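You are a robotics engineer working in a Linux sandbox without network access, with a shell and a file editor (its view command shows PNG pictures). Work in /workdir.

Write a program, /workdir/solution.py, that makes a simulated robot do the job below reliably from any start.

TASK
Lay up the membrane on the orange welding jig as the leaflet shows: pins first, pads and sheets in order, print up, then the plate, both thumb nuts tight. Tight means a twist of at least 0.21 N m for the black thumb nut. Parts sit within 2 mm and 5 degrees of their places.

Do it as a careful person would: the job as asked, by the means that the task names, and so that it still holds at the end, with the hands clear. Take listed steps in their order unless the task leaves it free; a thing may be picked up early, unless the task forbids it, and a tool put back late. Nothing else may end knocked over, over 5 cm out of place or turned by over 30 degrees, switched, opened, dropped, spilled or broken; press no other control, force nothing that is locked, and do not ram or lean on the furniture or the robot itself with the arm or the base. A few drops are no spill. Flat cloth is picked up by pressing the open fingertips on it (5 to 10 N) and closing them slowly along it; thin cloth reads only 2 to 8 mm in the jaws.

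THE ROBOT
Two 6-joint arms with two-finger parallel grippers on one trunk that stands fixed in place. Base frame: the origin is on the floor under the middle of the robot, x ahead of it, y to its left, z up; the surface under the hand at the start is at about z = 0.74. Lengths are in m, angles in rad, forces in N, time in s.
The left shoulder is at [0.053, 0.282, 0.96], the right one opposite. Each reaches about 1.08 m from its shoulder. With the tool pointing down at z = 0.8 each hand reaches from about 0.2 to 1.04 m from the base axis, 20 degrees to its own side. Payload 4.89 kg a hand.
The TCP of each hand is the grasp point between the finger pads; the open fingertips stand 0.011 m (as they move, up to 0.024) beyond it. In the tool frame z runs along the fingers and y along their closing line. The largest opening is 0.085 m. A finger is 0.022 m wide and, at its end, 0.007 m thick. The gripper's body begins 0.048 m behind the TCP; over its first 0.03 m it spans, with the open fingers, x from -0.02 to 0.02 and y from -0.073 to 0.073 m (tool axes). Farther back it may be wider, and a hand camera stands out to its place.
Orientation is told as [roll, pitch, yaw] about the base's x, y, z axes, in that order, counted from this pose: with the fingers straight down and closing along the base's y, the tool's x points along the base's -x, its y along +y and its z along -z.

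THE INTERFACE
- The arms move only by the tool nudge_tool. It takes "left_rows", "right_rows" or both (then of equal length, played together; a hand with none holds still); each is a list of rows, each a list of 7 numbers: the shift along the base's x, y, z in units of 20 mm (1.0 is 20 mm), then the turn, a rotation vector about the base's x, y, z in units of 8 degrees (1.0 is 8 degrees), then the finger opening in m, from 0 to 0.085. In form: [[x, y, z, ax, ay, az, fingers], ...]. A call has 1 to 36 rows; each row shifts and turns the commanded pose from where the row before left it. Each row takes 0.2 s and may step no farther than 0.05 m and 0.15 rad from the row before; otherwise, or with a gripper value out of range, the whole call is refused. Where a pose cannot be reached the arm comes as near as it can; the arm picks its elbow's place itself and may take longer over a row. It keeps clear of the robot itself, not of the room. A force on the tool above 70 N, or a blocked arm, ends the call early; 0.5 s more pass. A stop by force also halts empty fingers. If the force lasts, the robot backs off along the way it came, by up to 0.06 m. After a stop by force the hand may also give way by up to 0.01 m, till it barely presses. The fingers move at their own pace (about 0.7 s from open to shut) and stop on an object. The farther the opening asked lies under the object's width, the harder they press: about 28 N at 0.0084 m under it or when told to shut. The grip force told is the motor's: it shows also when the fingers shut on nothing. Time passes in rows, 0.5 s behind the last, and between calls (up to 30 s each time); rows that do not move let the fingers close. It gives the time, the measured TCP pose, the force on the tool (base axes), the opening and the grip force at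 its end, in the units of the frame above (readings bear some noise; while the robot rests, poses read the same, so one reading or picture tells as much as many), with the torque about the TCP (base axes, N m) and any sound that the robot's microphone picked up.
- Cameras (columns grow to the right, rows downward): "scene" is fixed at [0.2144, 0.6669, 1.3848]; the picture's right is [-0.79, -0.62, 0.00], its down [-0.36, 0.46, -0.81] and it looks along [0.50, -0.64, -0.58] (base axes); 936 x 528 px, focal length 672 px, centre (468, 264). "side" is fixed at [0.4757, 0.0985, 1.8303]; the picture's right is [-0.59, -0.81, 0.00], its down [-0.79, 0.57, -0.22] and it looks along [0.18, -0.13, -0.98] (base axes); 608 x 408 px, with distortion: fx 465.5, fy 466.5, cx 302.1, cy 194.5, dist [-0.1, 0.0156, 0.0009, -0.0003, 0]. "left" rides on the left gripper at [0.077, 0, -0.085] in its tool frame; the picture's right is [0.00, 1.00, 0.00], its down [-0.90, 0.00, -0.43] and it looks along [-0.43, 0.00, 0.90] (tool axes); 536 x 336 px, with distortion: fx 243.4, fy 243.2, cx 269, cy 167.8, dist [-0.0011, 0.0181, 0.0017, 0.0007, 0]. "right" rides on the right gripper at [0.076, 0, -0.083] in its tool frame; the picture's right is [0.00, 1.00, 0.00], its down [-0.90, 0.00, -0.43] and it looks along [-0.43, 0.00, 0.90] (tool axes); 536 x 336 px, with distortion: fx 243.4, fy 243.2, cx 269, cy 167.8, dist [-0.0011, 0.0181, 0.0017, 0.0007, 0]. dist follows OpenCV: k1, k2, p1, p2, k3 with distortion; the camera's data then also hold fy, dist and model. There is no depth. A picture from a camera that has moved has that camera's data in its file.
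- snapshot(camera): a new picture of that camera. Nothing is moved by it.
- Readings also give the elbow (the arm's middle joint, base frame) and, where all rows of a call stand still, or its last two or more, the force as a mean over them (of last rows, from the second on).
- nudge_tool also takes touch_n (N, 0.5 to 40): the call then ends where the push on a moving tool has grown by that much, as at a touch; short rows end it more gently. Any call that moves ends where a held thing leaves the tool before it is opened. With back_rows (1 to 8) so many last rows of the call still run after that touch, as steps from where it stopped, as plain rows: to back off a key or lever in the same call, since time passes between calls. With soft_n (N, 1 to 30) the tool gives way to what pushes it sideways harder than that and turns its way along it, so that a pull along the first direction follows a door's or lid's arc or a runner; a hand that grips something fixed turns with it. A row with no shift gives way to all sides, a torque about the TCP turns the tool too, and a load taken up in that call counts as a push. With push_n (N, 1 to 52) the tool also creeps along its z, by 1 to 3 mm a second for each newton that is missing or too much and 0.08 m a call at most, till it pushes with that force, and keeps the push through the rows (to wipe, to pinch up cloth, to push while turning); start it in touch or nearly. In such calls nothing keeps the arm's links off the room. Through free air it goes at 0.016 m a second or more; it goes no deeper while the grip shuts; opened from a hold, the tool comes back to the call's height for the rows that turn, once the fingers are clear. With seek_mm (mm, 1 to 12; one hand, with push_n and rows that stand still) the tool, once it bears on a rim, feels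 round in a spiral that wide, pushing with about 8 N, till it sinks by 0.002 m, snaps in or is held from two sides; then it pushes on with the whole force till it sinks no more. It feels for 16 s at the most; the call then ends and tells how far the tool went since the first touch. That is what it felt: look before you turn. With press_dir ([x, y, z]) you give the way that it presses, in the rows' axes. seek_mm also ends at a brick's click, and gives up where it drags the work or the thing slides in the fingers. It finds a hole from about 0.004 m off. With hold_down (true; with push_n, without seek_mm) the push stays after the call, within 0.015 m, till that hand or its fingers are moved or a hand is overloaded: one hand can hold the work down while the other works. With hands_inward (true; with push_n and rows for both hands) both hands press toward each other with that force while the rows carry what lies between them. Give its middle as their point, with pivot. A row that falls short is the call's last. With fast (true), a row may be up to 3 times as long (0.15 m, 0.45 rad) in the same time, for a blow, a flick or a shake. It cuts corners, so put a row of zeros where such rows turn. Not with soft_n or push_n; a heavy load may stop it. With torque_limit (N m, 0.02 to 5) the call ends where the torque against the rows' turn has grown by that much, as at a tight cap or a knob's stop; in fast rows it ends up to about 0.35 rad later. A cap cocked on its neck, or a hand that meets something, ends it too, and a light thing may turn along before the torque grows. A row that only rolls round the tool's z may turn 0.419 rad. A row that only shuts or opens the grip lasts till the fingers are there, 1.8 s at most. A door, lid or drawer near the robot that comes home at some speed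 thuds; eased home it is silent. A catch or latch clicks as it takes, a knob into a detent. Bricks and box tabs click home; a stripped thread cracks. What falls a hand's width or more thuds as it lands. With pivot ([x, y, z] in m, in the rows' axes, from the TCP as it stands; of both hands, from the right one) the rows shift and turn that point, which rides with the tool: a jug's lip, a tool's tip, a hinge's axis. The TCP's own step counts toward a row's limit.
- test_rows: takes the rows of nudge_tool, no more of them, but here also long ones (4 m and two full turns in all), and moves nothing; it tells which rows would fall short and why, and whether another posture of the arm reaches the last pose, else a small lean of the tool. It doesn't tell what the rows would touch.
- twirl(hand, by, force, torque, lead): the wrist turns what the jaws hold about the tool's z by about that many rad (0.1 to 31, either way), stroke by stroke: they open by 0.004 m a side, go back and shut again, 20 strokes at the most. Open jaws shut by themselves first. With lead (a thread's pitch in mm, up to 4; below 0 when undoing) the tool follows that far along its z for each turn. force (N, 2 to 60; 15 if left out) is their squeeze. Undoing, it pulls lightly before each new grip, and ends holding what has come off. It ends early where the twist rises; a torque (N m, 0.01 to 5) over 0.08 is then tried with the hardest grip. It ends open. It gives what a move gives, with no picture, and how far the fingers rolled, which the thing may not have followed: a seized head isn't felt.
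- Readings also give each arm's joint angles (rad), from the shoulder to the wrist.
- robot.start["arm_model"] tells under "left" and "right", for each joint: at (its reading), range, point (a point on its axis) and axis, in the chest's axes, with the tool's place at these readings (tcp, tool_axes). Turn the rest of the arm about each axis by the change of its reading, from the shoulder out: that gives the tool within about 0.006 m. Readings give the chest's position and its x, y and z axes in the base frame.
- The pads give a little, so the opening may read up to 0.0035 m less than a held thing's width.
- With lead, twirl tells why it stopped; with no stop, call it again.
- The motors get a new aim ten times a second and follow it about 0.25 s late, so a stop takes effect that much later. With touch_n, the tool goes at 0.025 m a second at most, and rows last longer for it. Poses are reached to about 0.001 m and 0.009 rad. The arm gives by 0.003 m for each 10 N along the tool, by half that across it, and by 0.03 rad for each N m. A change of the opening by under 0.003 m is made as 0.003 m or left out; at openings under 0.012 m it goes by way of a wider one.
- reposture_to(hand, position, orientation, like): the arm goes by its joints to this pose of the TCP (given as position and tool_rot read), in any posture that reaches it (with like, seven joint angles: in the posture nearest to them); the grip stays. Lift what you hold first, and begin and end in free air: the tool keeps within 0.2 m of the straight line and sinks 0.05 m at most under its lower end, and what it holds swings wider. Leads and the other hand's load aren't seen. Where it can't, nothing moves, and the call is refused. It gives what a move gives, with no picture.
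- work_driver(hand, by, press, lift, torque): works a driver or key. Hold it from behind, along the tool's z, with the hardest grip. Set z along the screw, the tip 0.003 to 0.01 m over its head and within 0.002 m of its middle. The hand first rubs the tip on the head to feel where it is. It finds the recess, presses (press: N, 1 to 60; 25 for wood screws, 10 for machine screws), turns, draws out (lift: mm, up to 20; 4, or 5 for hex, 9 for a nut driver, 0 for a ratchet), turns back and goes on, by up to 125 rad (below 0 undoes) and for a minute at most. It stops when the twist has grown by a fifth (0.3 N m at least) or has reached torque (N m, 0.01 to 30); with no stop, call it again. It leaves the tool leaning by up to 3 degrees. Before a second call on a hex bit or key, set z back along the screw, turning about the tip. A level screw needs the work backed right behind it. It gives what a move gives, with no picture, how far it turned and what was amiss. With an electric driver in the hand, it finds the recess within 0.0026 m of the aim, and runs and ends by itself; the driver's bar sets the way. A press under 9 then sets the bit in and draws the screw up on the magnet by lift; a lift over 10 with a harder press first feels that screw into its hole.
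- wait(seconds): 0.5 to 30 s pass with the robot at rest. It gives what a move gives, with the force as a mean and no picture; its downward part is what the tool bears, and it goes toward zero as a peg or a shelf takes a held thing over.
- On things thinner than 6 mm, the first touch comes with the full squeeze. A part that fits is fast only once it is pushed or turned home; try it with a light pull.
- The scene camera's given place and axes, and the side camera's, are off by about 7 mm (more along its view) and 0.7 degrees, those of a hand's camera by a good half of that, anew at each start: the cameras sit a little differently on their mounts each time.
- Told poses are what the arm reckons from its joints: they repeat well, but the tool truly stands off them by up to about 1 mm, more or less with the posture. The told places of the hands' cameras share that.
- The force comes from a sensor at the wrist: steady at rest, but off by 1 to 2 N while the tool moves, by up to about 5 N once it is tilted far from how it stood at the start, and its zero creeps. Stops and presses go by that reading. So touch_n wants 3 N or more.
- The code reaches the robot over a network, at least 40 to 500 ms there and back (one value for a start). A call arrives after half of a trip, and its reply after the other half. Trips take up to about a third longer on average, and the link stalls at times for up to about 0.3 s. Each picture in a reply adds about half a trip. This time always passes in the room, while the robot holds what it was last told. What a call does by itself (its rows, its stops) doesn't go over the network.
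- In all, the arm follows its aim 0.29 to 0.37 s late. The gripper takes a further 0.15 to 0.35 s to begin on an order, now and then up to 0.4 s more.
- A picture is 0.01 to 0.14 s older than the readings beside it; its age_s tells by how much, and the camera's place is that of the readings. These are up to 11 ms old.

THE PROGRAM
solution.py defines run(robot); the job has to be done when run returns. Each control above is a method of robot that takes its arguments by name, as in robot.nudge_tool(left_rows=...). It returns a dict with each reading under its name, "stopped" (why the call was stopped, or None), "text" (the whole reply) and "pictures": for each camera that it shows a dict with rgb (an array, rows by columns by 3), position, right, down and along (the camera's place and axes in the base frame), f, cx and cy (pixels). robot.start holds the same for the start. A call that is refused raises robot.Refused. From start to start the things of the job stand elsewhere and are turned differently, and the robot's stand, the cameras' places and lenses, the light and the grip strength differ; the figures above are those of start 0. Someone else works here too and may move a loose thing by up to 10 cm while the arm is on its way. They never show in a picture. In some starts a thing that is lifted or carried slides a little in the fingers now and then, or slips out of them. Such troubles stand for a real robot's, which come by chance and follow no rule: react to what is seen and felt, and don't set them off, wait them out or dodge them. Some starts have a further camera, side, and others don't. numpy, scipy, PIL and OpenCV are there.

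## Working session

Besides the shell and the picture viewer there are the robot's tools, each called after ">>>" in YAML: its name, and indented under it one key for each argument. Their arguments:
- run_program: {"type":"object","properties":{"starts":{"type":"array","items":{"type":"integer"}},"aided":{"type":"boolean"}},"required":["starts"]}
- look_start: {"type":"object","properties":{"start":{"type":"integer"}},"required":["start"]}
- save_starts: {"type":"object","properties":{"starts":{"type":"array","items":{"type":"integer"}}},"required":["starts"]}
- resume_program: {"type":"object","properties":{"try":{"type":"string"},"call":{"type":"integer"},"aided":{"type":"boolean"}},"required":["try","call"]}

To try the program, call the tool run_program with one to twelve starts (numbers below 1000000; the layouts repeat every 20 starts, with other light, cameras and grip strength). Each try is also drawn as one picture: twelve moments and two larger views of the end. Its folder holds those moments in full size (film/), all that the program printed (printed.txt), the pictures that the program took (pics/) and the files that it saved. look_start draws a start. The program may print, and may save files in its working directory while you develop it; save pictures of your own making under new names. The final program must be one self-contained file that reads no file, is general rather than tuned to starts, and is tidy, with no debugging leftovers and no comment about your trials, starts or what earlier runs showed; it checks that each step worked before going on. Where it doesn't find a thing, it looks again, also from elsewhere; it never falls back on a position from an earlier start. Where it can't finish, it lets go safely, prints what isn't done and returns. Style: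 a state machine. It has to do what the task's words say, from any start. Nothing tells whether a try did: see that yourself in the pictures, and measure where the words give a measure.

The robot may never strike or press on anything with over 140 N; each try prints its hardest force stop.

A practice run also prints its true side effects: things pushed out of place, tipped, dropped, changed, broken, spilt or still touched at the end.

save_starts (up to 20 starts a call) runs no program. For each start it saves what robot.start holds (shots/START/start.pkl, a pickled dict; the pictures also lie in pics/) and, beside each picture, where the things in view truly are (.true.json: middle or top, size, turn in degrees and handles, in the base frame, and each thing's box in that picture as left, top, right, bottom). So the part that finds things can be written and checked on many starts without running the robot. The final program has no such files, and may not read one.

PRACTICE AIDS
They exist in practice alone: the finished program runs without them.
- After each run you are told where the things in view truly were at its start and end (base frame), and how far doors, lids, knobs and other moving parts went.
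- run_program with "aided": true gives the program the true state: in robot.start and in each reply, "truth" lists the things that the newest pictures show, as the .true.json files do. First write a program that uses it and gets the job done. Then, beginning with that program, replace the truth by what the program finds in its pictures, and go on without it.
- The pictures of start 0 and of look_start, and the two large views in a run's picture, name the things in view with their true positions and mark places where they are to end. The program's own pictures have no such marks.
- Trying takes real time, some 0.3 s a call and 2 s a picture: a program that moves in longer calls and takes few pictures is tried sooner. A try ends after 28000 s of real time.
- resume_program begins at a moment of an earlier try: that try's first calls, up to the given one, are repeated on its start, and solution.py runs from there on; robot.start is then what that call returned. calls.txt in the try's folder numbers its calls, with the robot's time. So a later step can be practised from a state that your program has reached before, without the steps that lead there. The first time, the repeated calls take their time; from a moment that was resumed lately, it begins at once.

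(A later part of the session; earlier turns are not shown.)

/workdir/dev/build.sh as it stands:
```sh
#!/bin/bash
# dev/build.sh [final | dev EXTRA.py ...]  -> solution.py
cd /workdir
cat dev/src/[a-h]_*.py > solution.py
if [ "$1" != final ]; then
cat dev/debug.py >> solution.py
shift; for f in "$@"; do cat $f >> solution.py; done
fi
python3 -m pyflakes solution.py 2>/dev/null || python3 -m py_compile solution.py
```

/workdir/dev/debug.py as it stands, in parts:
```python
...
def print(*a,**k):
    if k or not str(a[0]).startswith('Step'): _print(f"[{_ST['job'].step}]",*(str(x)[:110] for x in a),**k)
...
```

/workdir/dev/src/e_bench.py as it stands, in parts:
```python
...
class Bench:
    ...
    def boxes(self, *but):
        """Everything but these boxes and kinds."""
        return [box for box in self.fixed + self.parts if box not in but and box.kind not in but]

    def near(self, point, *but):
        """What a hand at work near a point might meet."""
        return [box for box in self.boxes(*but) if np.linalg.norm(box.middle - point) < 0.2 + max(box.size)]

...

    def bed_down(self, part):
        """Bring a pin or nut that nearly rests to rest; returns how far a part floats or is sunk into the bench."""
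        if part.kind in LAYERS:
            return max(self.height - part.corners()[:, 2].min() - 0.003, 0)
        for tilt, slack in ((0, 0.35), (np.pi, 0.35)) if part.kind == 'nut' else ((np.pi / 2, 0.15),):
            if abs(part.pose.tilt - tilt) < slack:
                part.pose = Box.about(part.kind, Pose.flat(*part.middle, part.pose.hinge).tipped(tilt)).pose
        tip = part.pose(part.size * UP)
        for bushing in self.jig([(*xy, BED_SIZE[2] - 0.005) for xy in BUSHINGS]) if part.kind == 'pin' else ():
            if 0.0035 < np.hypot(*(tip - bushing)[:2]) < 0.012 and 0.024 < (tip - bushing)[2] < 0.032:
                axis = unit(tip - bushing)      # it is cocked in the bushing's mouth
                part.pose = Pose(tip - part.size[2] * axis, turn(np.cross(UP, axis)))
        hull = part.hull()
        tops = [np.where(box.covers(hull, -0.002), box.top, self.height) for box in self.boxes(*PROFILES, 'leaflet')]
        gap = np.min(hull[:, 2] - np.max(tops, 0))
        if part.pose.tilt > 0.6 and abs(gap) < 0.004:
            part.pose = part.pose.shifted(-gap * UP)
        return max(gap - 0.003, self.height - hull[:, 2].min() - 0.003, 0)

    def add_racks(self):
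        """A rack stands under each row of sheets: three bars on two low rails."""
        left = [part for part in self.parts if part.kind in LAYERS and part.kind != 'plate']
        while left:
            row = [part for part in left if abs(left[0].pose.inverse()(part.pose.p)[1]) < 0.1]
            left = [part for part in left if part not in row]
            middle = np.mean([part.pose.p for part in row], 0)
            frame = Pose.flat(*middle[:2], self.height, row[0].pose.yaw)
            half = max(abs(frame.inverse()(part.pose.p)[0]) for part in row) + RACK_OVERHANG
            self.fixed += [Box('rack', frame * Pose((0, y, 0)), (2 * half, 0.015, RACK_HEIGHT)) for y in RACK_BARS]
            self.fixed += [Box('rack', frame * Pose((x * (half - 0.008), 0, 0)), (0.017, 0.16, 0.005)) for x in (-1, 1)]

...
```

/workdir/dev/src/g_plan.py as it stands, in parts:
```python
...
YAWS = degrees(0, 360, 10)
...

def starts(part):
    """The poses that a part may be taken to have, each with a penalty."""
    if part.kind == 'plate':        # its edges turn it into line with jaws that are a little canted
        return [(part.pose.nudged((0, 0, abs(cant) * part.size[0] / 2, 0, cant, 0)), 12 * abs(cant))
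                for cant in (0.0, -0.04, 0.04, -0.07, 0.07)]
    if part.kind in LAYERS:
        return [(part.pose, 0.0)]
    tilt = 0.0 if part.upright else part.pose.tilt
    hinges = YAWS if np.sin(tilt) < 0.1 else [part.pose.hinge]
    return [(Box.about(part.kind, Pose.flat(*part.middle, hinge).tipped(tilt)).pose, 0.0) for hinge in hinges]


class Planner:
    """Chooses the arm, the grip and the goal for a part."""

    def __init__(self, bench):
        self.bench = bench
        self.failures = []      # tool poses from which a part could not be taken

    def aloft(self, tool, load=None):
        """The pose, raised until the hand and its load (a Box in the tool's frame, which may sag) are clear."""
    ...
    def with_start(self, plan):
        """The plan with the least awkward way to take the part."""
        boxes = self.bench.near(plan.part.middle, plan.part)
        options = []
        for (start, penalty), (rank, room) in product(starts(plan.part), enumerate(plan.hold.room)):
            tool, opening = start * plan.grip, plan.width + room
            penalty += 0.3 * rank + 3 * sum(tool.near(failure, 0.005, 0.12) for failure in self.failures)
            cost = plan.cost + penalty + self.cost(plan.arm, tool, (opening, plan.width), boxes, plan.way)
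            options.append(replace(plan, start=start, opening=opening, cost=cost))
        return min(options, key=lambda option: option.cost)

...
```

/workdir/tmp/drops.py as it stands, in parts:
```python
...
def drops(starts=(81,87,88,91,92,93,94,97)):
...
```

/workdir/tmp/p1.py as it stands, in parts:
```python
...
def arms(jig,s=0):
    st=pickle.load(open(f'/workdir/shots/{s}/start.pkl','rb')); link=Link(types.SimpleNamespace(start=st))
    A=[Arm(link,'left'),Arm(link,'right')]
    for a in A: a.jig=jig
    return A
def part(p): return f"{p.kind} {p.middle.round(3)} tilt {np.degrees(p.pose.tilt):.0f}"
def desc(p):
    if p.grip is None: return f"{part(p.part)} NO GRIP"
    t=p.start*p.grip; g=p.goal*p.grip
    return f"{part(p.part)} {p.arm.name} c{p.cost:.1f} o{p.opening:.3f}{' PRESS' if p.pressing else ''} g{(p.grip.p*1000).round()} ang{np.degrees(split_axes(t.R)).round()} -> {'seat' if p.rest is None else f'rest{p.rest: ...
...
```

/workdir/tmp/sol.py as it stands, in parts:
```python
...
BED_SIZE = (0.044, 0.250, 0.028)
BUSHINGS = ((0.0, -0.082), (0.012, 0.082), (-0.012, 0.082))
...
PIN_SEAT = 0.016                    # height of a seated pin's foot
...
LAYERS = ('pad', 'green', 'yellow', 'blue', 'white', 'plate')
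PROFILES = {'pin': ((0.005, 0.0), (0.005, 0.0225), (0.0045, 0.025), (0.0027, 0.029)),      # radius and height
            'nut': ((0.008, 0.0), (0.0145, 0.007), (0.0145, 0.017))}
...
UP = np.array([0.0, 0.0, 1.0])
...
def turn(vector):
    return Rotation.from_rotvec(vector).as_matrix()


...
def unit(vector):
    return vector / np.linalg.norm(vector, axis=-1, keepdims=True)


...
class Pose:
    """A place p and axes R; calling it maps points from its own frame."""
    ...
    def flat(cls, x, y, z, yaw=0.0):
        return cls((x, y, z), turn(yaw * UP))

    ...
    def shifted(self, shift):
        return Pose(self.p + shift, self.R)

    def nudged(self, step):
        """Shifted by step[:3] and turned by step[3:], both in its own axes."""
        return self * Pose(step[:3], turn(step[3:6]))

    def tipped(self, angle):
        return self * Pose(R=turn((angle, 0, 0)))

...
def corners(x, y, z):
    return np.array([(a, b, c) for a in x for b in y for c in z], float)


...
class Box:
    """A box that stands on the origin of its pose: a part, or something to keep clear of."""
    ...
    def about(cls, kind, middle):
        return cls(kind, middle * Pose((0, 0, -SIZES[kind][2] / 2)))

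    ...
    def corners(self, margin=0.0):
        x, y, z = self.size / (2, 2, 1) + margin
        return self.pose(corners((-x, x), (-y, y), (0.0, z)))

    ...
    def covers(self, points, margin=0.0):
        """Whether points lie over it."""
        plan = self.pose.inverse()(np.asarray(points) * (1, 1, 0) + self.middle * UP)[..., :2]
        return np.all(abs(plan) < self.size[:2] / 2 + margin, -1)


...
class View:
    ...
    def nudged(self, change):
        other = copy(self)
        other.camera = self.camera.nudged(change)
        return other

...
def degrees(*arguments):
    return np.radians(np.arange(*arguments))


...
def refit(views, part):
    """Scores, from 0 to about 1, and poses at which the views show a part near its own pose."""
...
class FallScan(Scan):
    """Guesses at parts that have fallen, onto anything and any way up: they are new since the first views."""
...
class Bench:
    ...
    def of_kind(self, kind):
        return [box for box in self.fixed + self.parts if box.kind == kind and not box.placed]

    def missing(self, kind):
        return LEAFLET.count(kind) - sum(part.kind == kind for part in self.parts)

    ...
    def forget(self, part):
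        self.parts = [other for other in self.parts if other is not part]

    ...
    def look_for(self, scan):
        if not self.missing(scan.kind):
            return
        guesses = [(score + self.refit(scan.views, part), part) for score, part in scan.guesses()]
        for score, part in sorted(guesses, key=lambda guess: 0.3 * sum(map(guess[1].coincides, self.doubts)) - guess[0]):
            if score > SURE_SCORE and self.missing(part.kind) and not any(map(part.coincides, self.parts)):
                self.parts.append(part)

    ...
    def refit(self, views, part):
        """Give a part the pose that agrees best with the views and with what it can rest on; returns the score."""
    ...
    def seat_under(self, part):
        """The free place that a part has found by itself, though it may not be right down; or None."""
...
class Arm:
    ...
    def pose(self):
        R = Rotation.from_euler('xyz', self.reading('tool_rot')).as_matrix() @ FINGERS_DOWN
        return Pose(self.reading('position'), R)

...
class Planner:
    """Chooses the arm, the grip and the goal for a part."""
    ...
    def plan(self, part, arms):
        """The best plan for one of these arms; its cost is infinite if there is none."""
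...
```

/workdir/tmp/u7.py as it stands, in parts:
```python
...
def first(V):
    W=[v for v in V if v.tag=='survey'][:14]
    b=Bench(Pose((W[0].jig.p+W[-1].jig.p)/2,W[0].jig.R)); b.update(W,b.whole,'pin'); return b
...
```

```bash
cd /workdir && cat > tmp/p2.py <<'P'
from p1 import *
def truths(T,kind): return [t for t in T if kind in t['name'] and (kind=='pin')==('register' in t['name'])]
for s in map(int,sys.argv[1:]):
    D=drops((s,)); b0=first(D[0]['all']); A=arms(b0.jig,s%20); print(s)
    for d in D:
        b=copy(b0); b.parts=[copy(p) for p in b0.parts]; b.doubts=[]; P=Planner(b)
        kind=d['kind']; T=d['search'][-1].truth; own=b.of_kind(kind); L=truths(T,kind)
        if not own or not L: continue
        gone=max(own,key=lambda p:min(np.linalg.norm(p.middle-t['centre']) for t in L)); b.forget(gone)
        if kind!='pin':
            for p,xy in zip(b.of_kind('pin'),BUSHINGS): p.pose=b.jig*Pose((*xy,PIN_SEAT)); p.placed=True
        r=0.25 if kind in LAYERS else 0.14
        b.look_for(FallScan(b,d['search'],(d['at'][:2],(r,r)),kind))
        if b.missing(kind): print('   not found',kind,(d['to']-b.jig.p).round(3),d['tilt']); continue
        q=b.parts[-1]
        if d['close'] and np.linalg.norm(q.middle-d['to'])<.01: b.refit(d['close'],q)
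        out=f"  {(q.middle-b.jig.p).round(3)} yaw {np.degrees(q.pose.yaw):.0f} seat {b.seat_under(q) is not None} "
        for k in range(4):
            t=time.time(); p=P.plan(q,A); out+=('\n        ' if k else '')+desc(p)+f' {time.time()-t:.1f}s'
            if p.cost==np.inf or p.rest is None or p.rest==0: break
            q.pose=p.goal
        print(out)
P
(tmp/py tmp/p2.py 81 87 88 91 > tmp/o1.txt 2>&1 & sleep 2; tmp/py tmp/p2.py 92 93 94 97 > tmp/o2.txt 2>&1; wait); cat tmp/o1.txt tmp/o2.txt
```

```text
81
  [0.017 0.093 0.031] yaw -129 seat False pin [0.586 0.112 0.771] tilt 75 NO GRIP 0.3s
  [0.109 0.077 0.005] yaw 156 seat False pin [0.678 0.096 0.745] tilt 90 left c13.6 o0.024 g[-0. 21. 29.] ang[ 66. -42.  19.] -> rest0.0 [0.439 0.099 0.74 ] ang[-30. -22. -38.] 0.4s
  [0.109 0.078 0.005] yaw 153 seat False pin [0.678 0.097 0.745] tilt 90 left c13.6 o0.024 g[-0. 21. 29.] ang[ 63. -41.  21.] -> rest0.0 [0.439 0.099 0.74 ] ang[-30. -22. -38.] 0.4s
  [0.121 0.103 0.011] yaw 180 seat False nut [0.69  0.122 0.752] tilt 0 right c0.6 o0.045 g[-0.  0. 29.] ang[40.  0.  0.] -> seat [0.569 0.127 0.768] ang[90.  0.  0.] 0.4s
87
  [0.089 0.02  0.005] yaw -3 seat False pin [0.759 0.036 0.745] tilt 90 left c22.6 o0.043 g[-7. 20. 15.] ang[-3.  0.  0.] -> rest1.6 [0.54  0.071 0.745] ang[-0.  0.  0.] 0.4s
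        pin [0.54  0.057 0.745] tilt 90 left c12.5 o0.024 g[-0. 21. 29.] ang[-90.  46.  -0.] -> rest0.0 [0.54  0.057 0.74 ] ang[-30. -22. -38.] 0.6s
  [0.08  0.034 0.005] yaw -52 seat False pin [0.75  0.051 0.745] tilt 90 left c25.0 o0.016 g[-0. 22. 26.] ang[-142.   23.  -29.] -> rest1.6 [0.54  0.071 0.745] ang[-90.  37.  -0.] 0.3s
        pin [0.54  0.057 0.745] tilt 90 left c12.5 o0.024 g[-0. 21. 29.] ang[-90.  46.  -0.] -> rest0.0 [0.54  0.057 0.74 ] ang[-30. -22. -38.] 0.6s
  [0.031 0.05  0.028] yaw -0 seat False pin [0.701 0.066 0.768] tilt 0 left c1.6 o0.024 g[-0.  0. 40.] ang[-20.   0.   0.] -> seat [0.682 0.099 0.756] ang[-40.   0.   0.] 0.3s
88
  [ 0.124 -0.022  0.015] yaw -148 seat False pin [ 0.743 -0.055  0.754] tilt 90 left c22.1 o0.016 g[ 0. 20. 26.] ang[-58.   0.   0.] -> rest1.6 [ 0.49  -0.088  0.744] ang[-90.   0.   0.] 0.4s
        pin [ 0.49  -0.073  0.744] tilt 90 right c12.5 o0.024 g[-0. 21. 29.] ang[ 90. -46.   0.] -> rest0.0 [ 0.49  -0.073  0.739] ang[ 30.  22. -38.] 0.6s
  [0.007 0.083 0.039] yaw -1 seat False pin [0.627 0.05  0.778] tilt 17 left c11.7 o0.024 g[ 0. 13. 36.] ang[-13.   0.   0.] -> rest0.0 [0.49  0.047 0.739] ang[-30.   8.  15.] 0.3s
  [-0.128  0.08   0.006] yaw 180 seat False pin [0.492 0.047 0.746] tilt 100 right c19.5 o0.024 g[ 0. 20. 15.] ang[92.  0.  0.] -> rest1.6 [0.49  0.061 0.746] ang[ 90. -10.  -0.] 0.0s
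        pin [0.49  0.047 0.746] tilt 90 left c12.1 o0.024 g[-0. 19. 29.] ang[-90.  46.  -0.] -> rest0.0 [0.49  0.047 0.739] ang[-30. -22. -38.] 0.7s
   not found nut [0.    0.108 0.063] 0.0
   not found nut [-0.     0.108  0.08 ] 0.0
  [ 0.074 -0.131  0.027] yaw 1 seat False green [ 0.694 -0.164  0.767] tilt 6 right c1.2 o0.064 g[ -0. -21.  13.] ang[91. -6.  1.] -> seat [ 0.62  -0.033  0.767] ang[90.  0.  0.] 0.4s
  [ 0.033 -0.013  0.025] yaw -1 seat False yellow [ 0.653 -0.046  0.765] tilt 32 NO GRIP 2.0s
  [0.061 0.158 0.025] yaw 15 seat False pad [0.681 0.124 0.765] tilt 5 left c1.5 o0.064 g[-0. 10. 13.] ang[-75.   5.   0.] -> seat [ 0.62  -0.033  0.767] ang[-90.   0.   0.] 0.7s
91
  [ 0.135 -0.152  0.005] yaw -136 seat False pin [ 0.754 -0.184  0.745] tilt 90 right c14.0 o0.024 g[-0. 21. 29.] ang[134. -33. -32.] -> rest0.0 [ 0.489 -0.112  0.74 ] ang[ 30.  22. -38.] 0.2s
  [-0.     0.072  0.043] yaw -0 seat False pin [0.619 0.039 0.783] tilt 0 right c0.6 o0.024 g[-0.  0. 39.] ang[40.  0.  0.] -> seat [0.607 0.05  0.756] ang[40.  0.  0.] 0.5s
  [-0.001  0.072  0.044] yaw -0 seat False pin [0.619 0.039 0.784] tilt 0 right c0.6 o0.024 g[-0.  0. 39.] ang[40.  0.  0.] -> seat [0.607 0.05  0.756] ang[40.  0.  0.] 0.5s
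  [0.064 0.147 0.015] yaw -176 seat False nut [0.683 0.114 0.755] tilt 147 NO GRIP 0.1s
  [0.064 0.149 0.015] yaw -177 seat False nut [0.683 0.116 0.755] tilt 144 NO GRIP 0.1s
  [ 0.112 -0.155  0.027] yaw 2 seat False green [ 0.731 -0.188  0.767] tilt 11 right c1.3 o0.064 g[-0. 21. 13.] ang[-89.  -6.   9.] -> seat [ 0.619 -0.032  0.768] ang[-90.   0.   0.] 0.4s
  [0.049 0.115 0.027] yaw 10 seat False yellow [0.668 0.083 0.767] tilt 7 left c2.1 o0.064 g[-0. 32. 13.] ang[-80.   6.   4.] -> seat [ 0.619 -0.032  0.768] ang[-90.   0.   0.] 1.2s
  [0.023 0.124 0.03 ] yaw 24 seat False pad [0.642 0.092 0.77 ] tilt 28 left c1.1 o0.064 g[-0. 32. 13.] ang[-64.  -4.  27.] -> seat [ 0.619 -0.032  0.768] ang[-90.   0.   0.] 0.4s
92
  [-0.102  0.079  0.008] yaw -79 seat False pin [0.518 0.097 0.748] tilt 77 right c19.6 o0.024 g[ 0. 20. 24.] ang[11.  0.  0.] -> rest1.6 [0.49  0.073 0.747] ang[90. 13. -0.] 0.1s
        pin [0.49  0.058 0.747] tilt 90 right c19.5 o0.024 g[ 0. 20. 19.] ang[90.  0.  0.] -> rest1.6 [0.49  0.073 0.745] ang[90.  0.  0.] 0.0s
        pin [0.49  0.058 0.745] tilt 90 left c12.5 o0.024 g[-0. 21. 29.] ang[-90.  46.  -0.] -> rest0.0 [0.49  0.058 0.74 ] ang[-30. -22. -38.] 0.6s
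  [0.016 0.091 0.033] yaw -22 seat False pin [0.635 0.109 0.773] tilt 90 right c21.6 o0.024 g[ 0. 20. 26.] ang[68.  0.  0.] -> rest1.6 [0.49  0.073 0.745] ang[90.  0.  0.] 0.5s
        pin [0.49  0.058 0.745] tilt 90 left c12.5 o0.024 g[-0. 21. 29.] ang[-90.  46.  -0.] -> rest0.0 [0.49  0.058 0.74 ] ang[-30. -22. -38.] 0.6s
  [ 0.134 -0.059  0.007] yaw -172 seat False pin [ 0.754 -0.041  0.747] tilt 80 NO GRIP 0.2s
   not found nut [-0.    -0.109  0.062] 0.0
   not found nut [-0.001 -0.108  0.079] 0.0
  [-0.002 -0.006  0.076] yaw 0 seat False green [0.618 0.012 0.816] tilt 8 right c0.7 o0.064 g[ -0. -21.  13.] ang[90. -8. -3.] -> seat [0.62  0.018 0.768] ang[90.  0.  0.] 0.3s
  [0.066 0.11  0.025] yaw 19 seat False yellow [0.686 0.128 0.765] tilt 6 right c2.4 o0.064 g[ -0. -32.  16.] ang[109.   6.   0.] -> seat [0.62  0.018 0.768] ang[90.  0.  0.] 1.5s
  [ 0.073 -0.126  0.024] yaw -10 seat False pad [ 0.693 -0.107  0.764] tilt 4 right c1.7 o0.064 g[ -0. -54.  13.] ang[80. -4.  1.] -> seat [0.62  0.018 0.768] ang[90.  0.  0.] 0.9s
93
  [-0.    -0.073  0.036] yaw -157 seat False pin [0.67  0.045 0.776] tilt 78 left c20.2 o0.024 g[ 0. 20. 23.] ang[-64.   0.   0.] -> rest1.6 [0.541 0.023 0.747] ang[-90. -12.   0.] 0.2s
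        pin [0.541 0.038 0.747] tilt 90 right c19.5 o0.024 g[-0. 20. 19.] ang[90.  0.  0.] -> rest1.6 [0.541 0.023 0.745] ang[90.  0.  0.] 0.1s
        pin [0.541 0.038 0.745] tilt 90 right c12.5 o0.024 g[-0. 21. 29.] ang[ 90. -46.   0.] -> rest0.0 [0.541 0.038 0.74 ] ang[ 30.  22. -38.] 0.6s
  [-0.011 -0.057  0.034] yaw -0 seat False pin [0.66  0.061 0.774] tilt 0 right c0.8 o0.024 g[-0.  0. 39.] ang[30.  0.  0.] -> seat [0.67  0.036 0.756] ang[70.  0.  0.] 0.5s
  [0.094 0.081 0.005] yaw -16 seat False pin [0.765 0.198 0.745] tilt 90 left c14.4 o0.016 g[-0. 21. 29.] ang[-106.   44.  -13.] -> rest0.0 [0.541 0.158 0.74 ] ang[  0.  -0. -44.] 0.3s
  [-0.099 -0.249  0.009] yaw 180 seat False nut [ 0.571 -0.132  0.749] tilt 0 right c0.8 o0.045 g[-0.  0. 29.] ang[20.  0.  0.] -> seat [0.67  0.01  0.768] ang[90.  0.  0.] 0.5s
  [-0.082  0.093  0.009] yaw 180 seat False nut [0.589 0.211 0.749] tilt 0 left c0.9 o0.045 g[-0.  0. 29.] ang[-20.   0.   0.] -> seat [0.671 0.226 0.768] ang[-90.   0.   0.] 0.4s
  [ 0.089 -0.146  0.028] yaw 1 seat False green [ 0.759 -0.028  0.768] tilt 7 right c1.4 o0.064 g[ 0.  1. 13.] ang[91. -7.  1.] -> seat [0.671 0.118 0.768] ang[90.  0.  0.] 0.6s
  [0.001 0.001 0.036] yaw 0 seat True yellow [0.671 0.119 0.776] tilt 3 right c1.3 o0.064 g[ -0. -21.  13.] ang[90. -3.  0.] -> seat [0.671 0.118 0.768] ang[90.  0.  0.] 0.5s
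  [ 0.019 -0.124  0.042] yaw -4 seat False pad [ 0.69  -0.006  0.783] tilt 50 right c2.6 o0.064 g[ -0. -48.  15.] ang[-102.   14.   48.] -> seat [0.671 0.118 0.768] ang[-90.  11.  -0.] 0.6s
94
  [-0.01   0.082  0.038] yaw -0 seat False pin [0.661 0.05  0.778] tilt 7 left c13.4 o0.016 g[-0. -5. 40.] ang[-11.   7.  37.] -> rest0.0 [0.541 0.049 0.74 ] ang[-30.  15.  26.] 0.3s
  [-0.01   0.082  0.038] yaw -0 seat False pin [0.661 0.05  0.778] tilt 8 left c13.1 o0.016 g[-0. -6. 38.] ang[-10.   6.  37.] -> rest0.0 [0.541 0.049 0.74 ] ang[-30.  15.  25.] 0.3s
  [0.129 0.127 0.005] yaw -173 seat False pin [0.8   0.096 0.745] tilt 90 left c20.3 o0.024 g[ 0. 20. 19.] ang[-83.   0.   0.] -> rest1.6 [0.541 0.034 0.745] ang[-90.   0.   0.] 0.5s
        pin [0.541 0.049 0.745] tilt 90 right c12.5 o0.024 g[-0. 21. 29.] ang[ 90. -46.   0.] -> rest0.0 [0.541 0.049 0.74 ] ang[ 30.  22. -38.] 0.6s
  [ 0.076 -0.015  0.012] yaw 8 seat False nut [ 0.747 -0.046  0.752] tilt 45 right c13.3 o0.045 g[-0.  9. 31.] ang[30.  0.  0.] -> rest0.0 [ 0.541 -0.031  0.74 ] ang[ 30.  22. -39.] 0.4s
   not found nut [0.153 0.188 0.038] 0.0
  [ 0.05  -0.054  0.03 ] yaw -14 seat False green [ 0.721 -0.086  0.77 ] tilt 2 left c2.6 o0.058 g[-0. 54. 16.] ang[-104.   -1.   -2.] -> seat [ 0.671 -0.031  0.768] ang[-90.   0.   0.] 1.3s
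  [0.047 0.125 0.03 ] yaw 0 seat False yellow [0.718 0.094 0.77 ] tilt 17 left c1.7 o0.064 g[-0. 21. 13.] ang[-90.   5. -17.] -> seat [ 0.671 -0.031  0.768] ang[-90.   0.   0.] 0.7s
  [0.027 0.126 0.036] yaw 7 seat False pad [0.698 0.095 0.775] tilt 11 left c1.1 o0.064 g[-0. 21. 13.] ang[-83.  -2.  11.] -> seat [ 0.671 -0.031  0.768] ang[-90.   0.   0.] 0.3s
97
  [0.083 0.014 0.005] yaw 143 seat False pin [ 0.703 -0.019  0.745] tilt 90 NO GRIP 0.3s
  [0.082 0.013 0.008] yaw -38 seat False pin [ 0.702 -0.02   0.748] tilt 79 NO GRIP 0.3s
  [0.083 0.014 0.005] yaw 143 seat False pin [ 0.703 -0.019  0.745] tilt 90 NO GRIP 0.3s
  [-0.192 -0.078  0.009] yaw -151 seat False nut [ 0.427 -0.112  0.749] tilt 180 left c22.4 o0.045 g[-0. 11. -6.] ang[-10.   9.  54.] -> rest1.6 [ 0.49  -0.105  0.756] ang[-90. -36.  -0.] 2.0s
        nut [ 0.49  -0.113  0.756] tilt 90 left c11.7 o0.045 g[-0. 14. 21.] ang[-90.  46.  -0.] -> rest0.0 [ 0.49  -0.113  0.745] ang[-30. -22. -38.] 1.0s
```

```bash
cd /workdir && python3 - <<'P'
p='/workdir/dev/src/e_bench.py'; s=open(p).read()
old=s[s.index("    def bed_down(self"):s.index("    def add_racks")]
new='''    def ground(self, points):
        """The height of what is under each of these points."""
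        return np.max([np.where(box.covers(points, -0.002), box.top, self.height)
                       for box in self.boxes(*PROFILES, 'leaflet', 'wall')], 0)

    def bed_down(self, part):
        """Bring a pin or nut that nearly rests to rest; returns how far a part floats or is sunk into the bench."""
        if part.kind in LAYERS:
            return max(self.height - part.corners()[:, 2].min() - 0.003, 0)
        propped = self.ground(part.hull()).max() > self.ground(part.middle)
        for tilt in (0, np.pi) if part.kind == 'nut' else (np.pi / 2,):
            if abs(part.pose.tilt - tilt) < (0.15 if propped else 0.35):
                part.pose = Box.about(part.kind, Pose.flat(*part.middle, part.pose.hinge).tipped(tilt)).pose
        tip = part.pose(part.size * UP)
        for bushing in self.jig([(*xy, BED_SIZE[2] - 0.005) for xy in BUSHINGS]) if part.kind == 'pin' else ():
            if 0.0035 < np.hypot(*(tip - bushing)[:2]) < 0.012 and 0.024 < (tip - bushing)[2] < 0.032:
                axis = unit(tip - bushing)      # it is cocked in the bushing's mouth
                part.pose = Pose(tip - part.size[2] * axis, turn(np.cross(UP, axis)))
        hull = part.hull()
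        gap = np.min(hull[:, 2] - self.ground(hull))
        if part.pose.tilt > 0.6 and abs(gap) < 0.005:
            part.pose = part.pose.shifted(-gap * UP)
        return max(gap - 0.003, self.height - hull[:, 2].min() - 0.003, 0)

'''
s=s.replace(old,new); open(p,'w').write(s)
p='/workdir/dev/src/g_plan.py'; s=open(p).read()
old=s[s.index("def starts(part):"):s.index("class Planner:")]
new='''def starts(part):
    """The poses that a part may be taken to have, each with a penalty: the jaws turn it into line as they shut."""
    if part.kind == 'plate':
        return [(part.pose.nudged((0, 0, abs(cant) * part.size[0] / 2, 0, cant, 0)), 12 * abs(cant))
                for cant in (0.0, -0.04, 0.04, -0.07, 0.07)]
    if part.kind in LAYERS:
        return [(part.pose, 0.0)]
    tilt = 0.0 if part.upright else part.pose.tilt
    skews = (0.0, -0.3, 0.3, -0.6, 0.6, -0.9, 0.9) if tilt > 0.6 else (0.0,)
    hinges = [(yaw, 0.0) for yaw in YAWS] if np.sin(tilt) < 0.1 else [(part.pose.hinge + a, 12 * abs(a)) for a in skews]
    return [(Box.about(part.kind, Pose.flat(*part.middle, hinge).tipped(tilt)).pose, cost) for hinge, cost in hinges]


'''
s=s.replace(old,new)
s=s.replace('''            tool, opening = start * plan.grip, plan.width + room
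''','''            tool = start * plan.grip
            opening = round(2 * abs((hull - tool.p) @ tool.R[:, 1]).max() + room, 3)
''').replace('''        boxes = self.bench.near(plan.part.middle, plan.part)
''','''        boxes, hull = self.bench.near(plan.part.middle, plan.part), plan.part.hull()
''')
open(p,'w').write(s)
P
(tmp/py tmp/p2.py 81 87 88 91 > tmp/o1.txt 2>&1 & sleep 2; tmp/py tmp/p2.py 92 93 94 97 > tmp/o2.txt 2>&1; wait); cat tmp/o1.txt tmp/o2.txt | grep -v '^        ' | grep -E 'pin|nut|Error' | cut -c1-190
```

```text
  [0.017 0.093 0.033] yaw -125 seat False pin [0.586 0.112 0.773] tilt 90 left c21.2 o0.024 g[ 0. 20. 19.] ang[-35.   0.   0.] -> rest1.6 [0.439 0.084 0.745] ang[-90.   0.   0.] 1.0s
  [0.109 0.077 0.005] yaw 156 seat False pin [0.678 0.096 0.745] tilt 90 left c13.6 o0.024 g[-0. 21. 29.] ang[ 66. -42.  19.] -> rest0.0 [0.439 0.099 0.74 ] ang[-30. -22. -38.] 0.9s
  [0.109 0.078 0.005] yaw 153 seat False pin [0.678 0.097 0.745] tilt 90 left c13.6 o0.024 g[-0. 21. 29.] ang[ 63. -41.  21.] -> rest0.0 [0.439 0.099 0.74 ] ang[-30. -22. -38.] 0.9s
  [0.121 0.103 0.011] yaw 180 seat False nut [0.69  0.122 0.752] tilt 0 right c0.6 o0.044 g[-0.  0. 29.] ang[40.  0.  0.] -> seat [0.569 0.127 0.768] ang[90.  0.  0.] 0.4s
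  [0.089 0.02  0.005] yaw -3 seat False pin [0.759 0.036 0.745] tilt 90 left c22.6 o0.043 g[-7. 20. 15.] ang[-3.  0.  0.] -> rest1.6 [0.54  0.071 0.745] ang[-0.  0.  0.] 1.6s
  [0.08  0.034 0.005] yaw -52 seat False pin [0.75  0.051 0.745] tilt 90 left c21.1 o0.039 g[-0. 21. 29.] ang[-176.    3.  -46.] -> rest0.0 [0.54  0.057 0.74 ] ang[-30. -22. -38.] 1.6s
  [0.031 0.05  0.028] yaw -0 seat False pin [0.701 0.066 0.768] tilt 0 left c1.6 o0.024 g[-0.  0. 40.] ang[-20.   0.   0.] -> seat [0.682 0.099 0.756] ang[-40.   0.   0.] 0.4s
  [ 0.124 -0.022  0.015] yaw -148 seat False pin [ 0.743 -0.055  0.754] tilt 90 left c22.1 o0.016 g[ 0. 20. 26.] ang[-58.   0.   0.] -> rest1.6 [ 0.49  -0.088  0.744] ang[-90.   0.   0.] 1.9
  [0.007 0.083 0.039] yaw -1 seat False pin [0.627 0.05  0.778] tilt 17 left c11.7 o0.024 g[ 0. 13. 36.] ang[-13.   0.   0.] -> rest0.0 [0.49  0.047 0.739] ang[-30.   8.  15.] 0.4s
  [-0.128  0.08   0.005] yaw 2 seat False pin [0.492 0.047 0.744] tilt 90 left c12.5 o0.024 g[-0. 21. 29.] ang[-88.  46.   2.] -> rest0.0 [0.49  0.047 0.739] ang[-30. -22. -38.] 1.0s
   not found nut [0.    0.108 0.063] 0.0
   not found nut [-0.     0.108  0.08 ] 0.0
  [ 0.135 -0.152  0.005] yaw -136 seat False pin [ 0.754 -0.184  0.745] tilt 90 right c14.0 o0.024 g[-0. 21. 29.] ang[134. -33. -32.] -> rest0.0 [ 0.489 -0.112  0.74 ] ang[ 30.  22. -38.] 0.
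  [-0.     0.072  0.043] yaw -0 seat False pin [0.619 0.039 0.783] tilt 0 right c0.6 o0.024 g[-0.  0. 39.] ang[40.  0.  0.] -> seat [0.607 0.05  0.756] ang[40.  0.  0.] 0.6s
  [-0.001  0.072  0.044] yaw -0 seat False pin [0.619 0.039 0.784] tilt 0 right c0.6 o0.024 g[-0.  0. 39.] ang[40.  0.  0.] -> seat [0.607 0.05  0.756] ang[40.  0.  0.] 0.5s
  [0.064 0.147 0.015] yaw -176 seat False nut [0.683 0.114 0.755] tilt 147 left c30.2 o0.047 g[-0. 14. -4.] ang[-121.   17.  -10.] -> rest1.6 [0.489 0.056 0.754] ang[-90. -37.  -0.] 1.0s
  [0.064 0.149 0.015] yaw -177 seat False nut [0.683 0.116 0.755] tilt 144 left c30.4 o0.048 g[-0. 16.  4.] ang[-130.   22.  -18.] -> rest1.6 [0.489 0.056 0.754] ang[-90. -25.  -0.] 0.8s
  [-0.102  0.079  0.005] yaw -79 seat False pin [0.518 0.097 0.745] tilt 90 left c12.9 o0.024 g[-0. 21. 29.] ang[-169.    9.  -45.] -> rest0.0 [0.49  0.058 0.74 ] ang[-30. -22. -38.] 1.1s
  [0.016 0.091 0.033] yaw -22 seat False pin [0.635 0.109 0.773] tilt 90 right c21.6 o0.024 g[ 0. 20. 26.] ang[68.  0.  0.] -> rest1.6 [0.49  0.073 0.745] ang[90.  0.  0.] 1.5s
  [ 0.134 -0.059  0.005] yaw -173 seat False pin [ 0.754 -0.041  0.745] tilt 90 NO GRIP 1.4s
   not found nut [-0.    -0.109  0.062] 0.0
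   not found nut [-0.001 -0.108  0.079] 0.0
  [-0.    -0.073  0.033] yaw -154 seat False pin [0.67  0.045 0.773] tilt 90 left c20.7 o0.024 g[ 0. 20. 19.] ang[-64.   0.   0.] -> rest1.6 [0.541 0.023 0.745] ang[-90.   0.   0.] 0.8s
  [-0.011 -0.057  0.034] yaw -0 seat False pin [0.66  0.061 0.774] tilt 0 right c0.8 o0.024 g[-0.  0. 39.] ang[30.  0.  0.] -> seat [0.67  0.036 0.756] ang[70.  0.  0.] 0.5s
  [0.094 0.081 0.005] yaw -16 seat False pin [0.765 0.198 0.745] tilt 90 left c14.4 o0.016 g[-0. 21. 29.] ang[-106.   44.  -13.] -> rest0.0 [0.541 0.158 0.74 ] ang[  0.  -0. -44.] 0.7s
  [-0.099 -0.249  0.009] yaw 180 seat False nut [ 0.571 -0.132  0.749] tilt 0 right c0.8 o0.044 g[-0.  0. 29.] ang[20.  0.  0.] -> seat [0.67  0.01  0.768] ang[90.  0.  0.] 0.5s
  [-0.082  0.093  0.009] yaw 180 seat False nut [0.589 0.211 0.749] tilt 0 left c0.9 o0.044 g[-0.  0. 29.] ang[-20.   0.   0.] -> seat [0.671 0.226 0.768] ang[-90.   0.   0.] 0.5s
  [-0.01   0.082  0.038] yaw -0 seat False pin [0.661 0.05  0.778] tilt 7 left c13.4 o0.016 g[-0. -5. 40.] ang[-11.   7.  37.] -> rest0.0 [0.541 0.049 0.74 ] ang[-30.  15.  26.] 0.4s
  [-0.01   0.082  0.038] yaw -0 seat False pin [0.661 0.05  0.778] tilt 8 left c13.1 o0.016 g[-0. -6. 38.] ang[-10.   6.  37.] -> rest0.0 [0.541 0.049 0.74 ] ang[-30.  15.  25.] 0.3s
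  [0.129 0.127 0.005] yaw -173 seat False pin [0.8   0.096 0.745] tilt 90 left c20.3 o0.024 g[ 0. 20. 19.] ang[-83.   0.   0.] -> rest1.6 [0.541 0.034 0.745] ang[-90.   0.   0.] 1.3s
  [ 0.076 -0.015  0.012] yaw 8 seat False nut [ 0.747 -0.046  0.752] tilt 45 right c13.2 o0.044 g[-0.  9. 31.] ang[30.  0.  0.] -> rest0.0 [ 0.541 -0.031  0.74 ] ang[ 30.  22. -39.] 2.1s
   not found nut [0.153 0.188 0.038] 0.0
  [0.083 0.014 0.005] yaw 143 seat False pin [ 0.703 -0.019  0.745] tilt 90 right c29.1 o0.044 g[ 7. 20. 14.] ang[-3.  0.  0.] -> rest1.6 [ 0.49  -0.048  0.745] ang[0. 0. 0.] 1.8s
  [0.082 0.013 0.005] yaw -38 seat False pin [ 0.702 -0.02   0.745] tilt 90 left c22.4 o0.039 g[-0. 21. 29.] ang[-163.   14.  -44.] -> rest0.0 [ 0.49  -0.033  0.74 ] ang[-30. -22. -38.] 1.8s
  [0.083 0.014 0.005] yaw 143 seat False pin [ 0.703 -0.019  0.745] tilt 90 right c29.1 o0.044 g[ 7. 20. 14.] ang[-3.  0.  0.] -> rest1.6 [ 0.49  -0.048  0.745] ang[0. 0. 0.] 2.0s
  [-0.192 -0.078  0.009] yaw -151 seat False nut [ 0.427 -0.112  0.749] tilt 180 left c22.4 o0.044 g[-0. 11. -6.] ang[-10.   9.  54.] -> rest1.6 [ 0.49  -0.105  0.756] ang[-90. -36.  -0.] 2.
```

```bash
cd /workdir && dev/build.sh dev
```

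```text
(no output)
```

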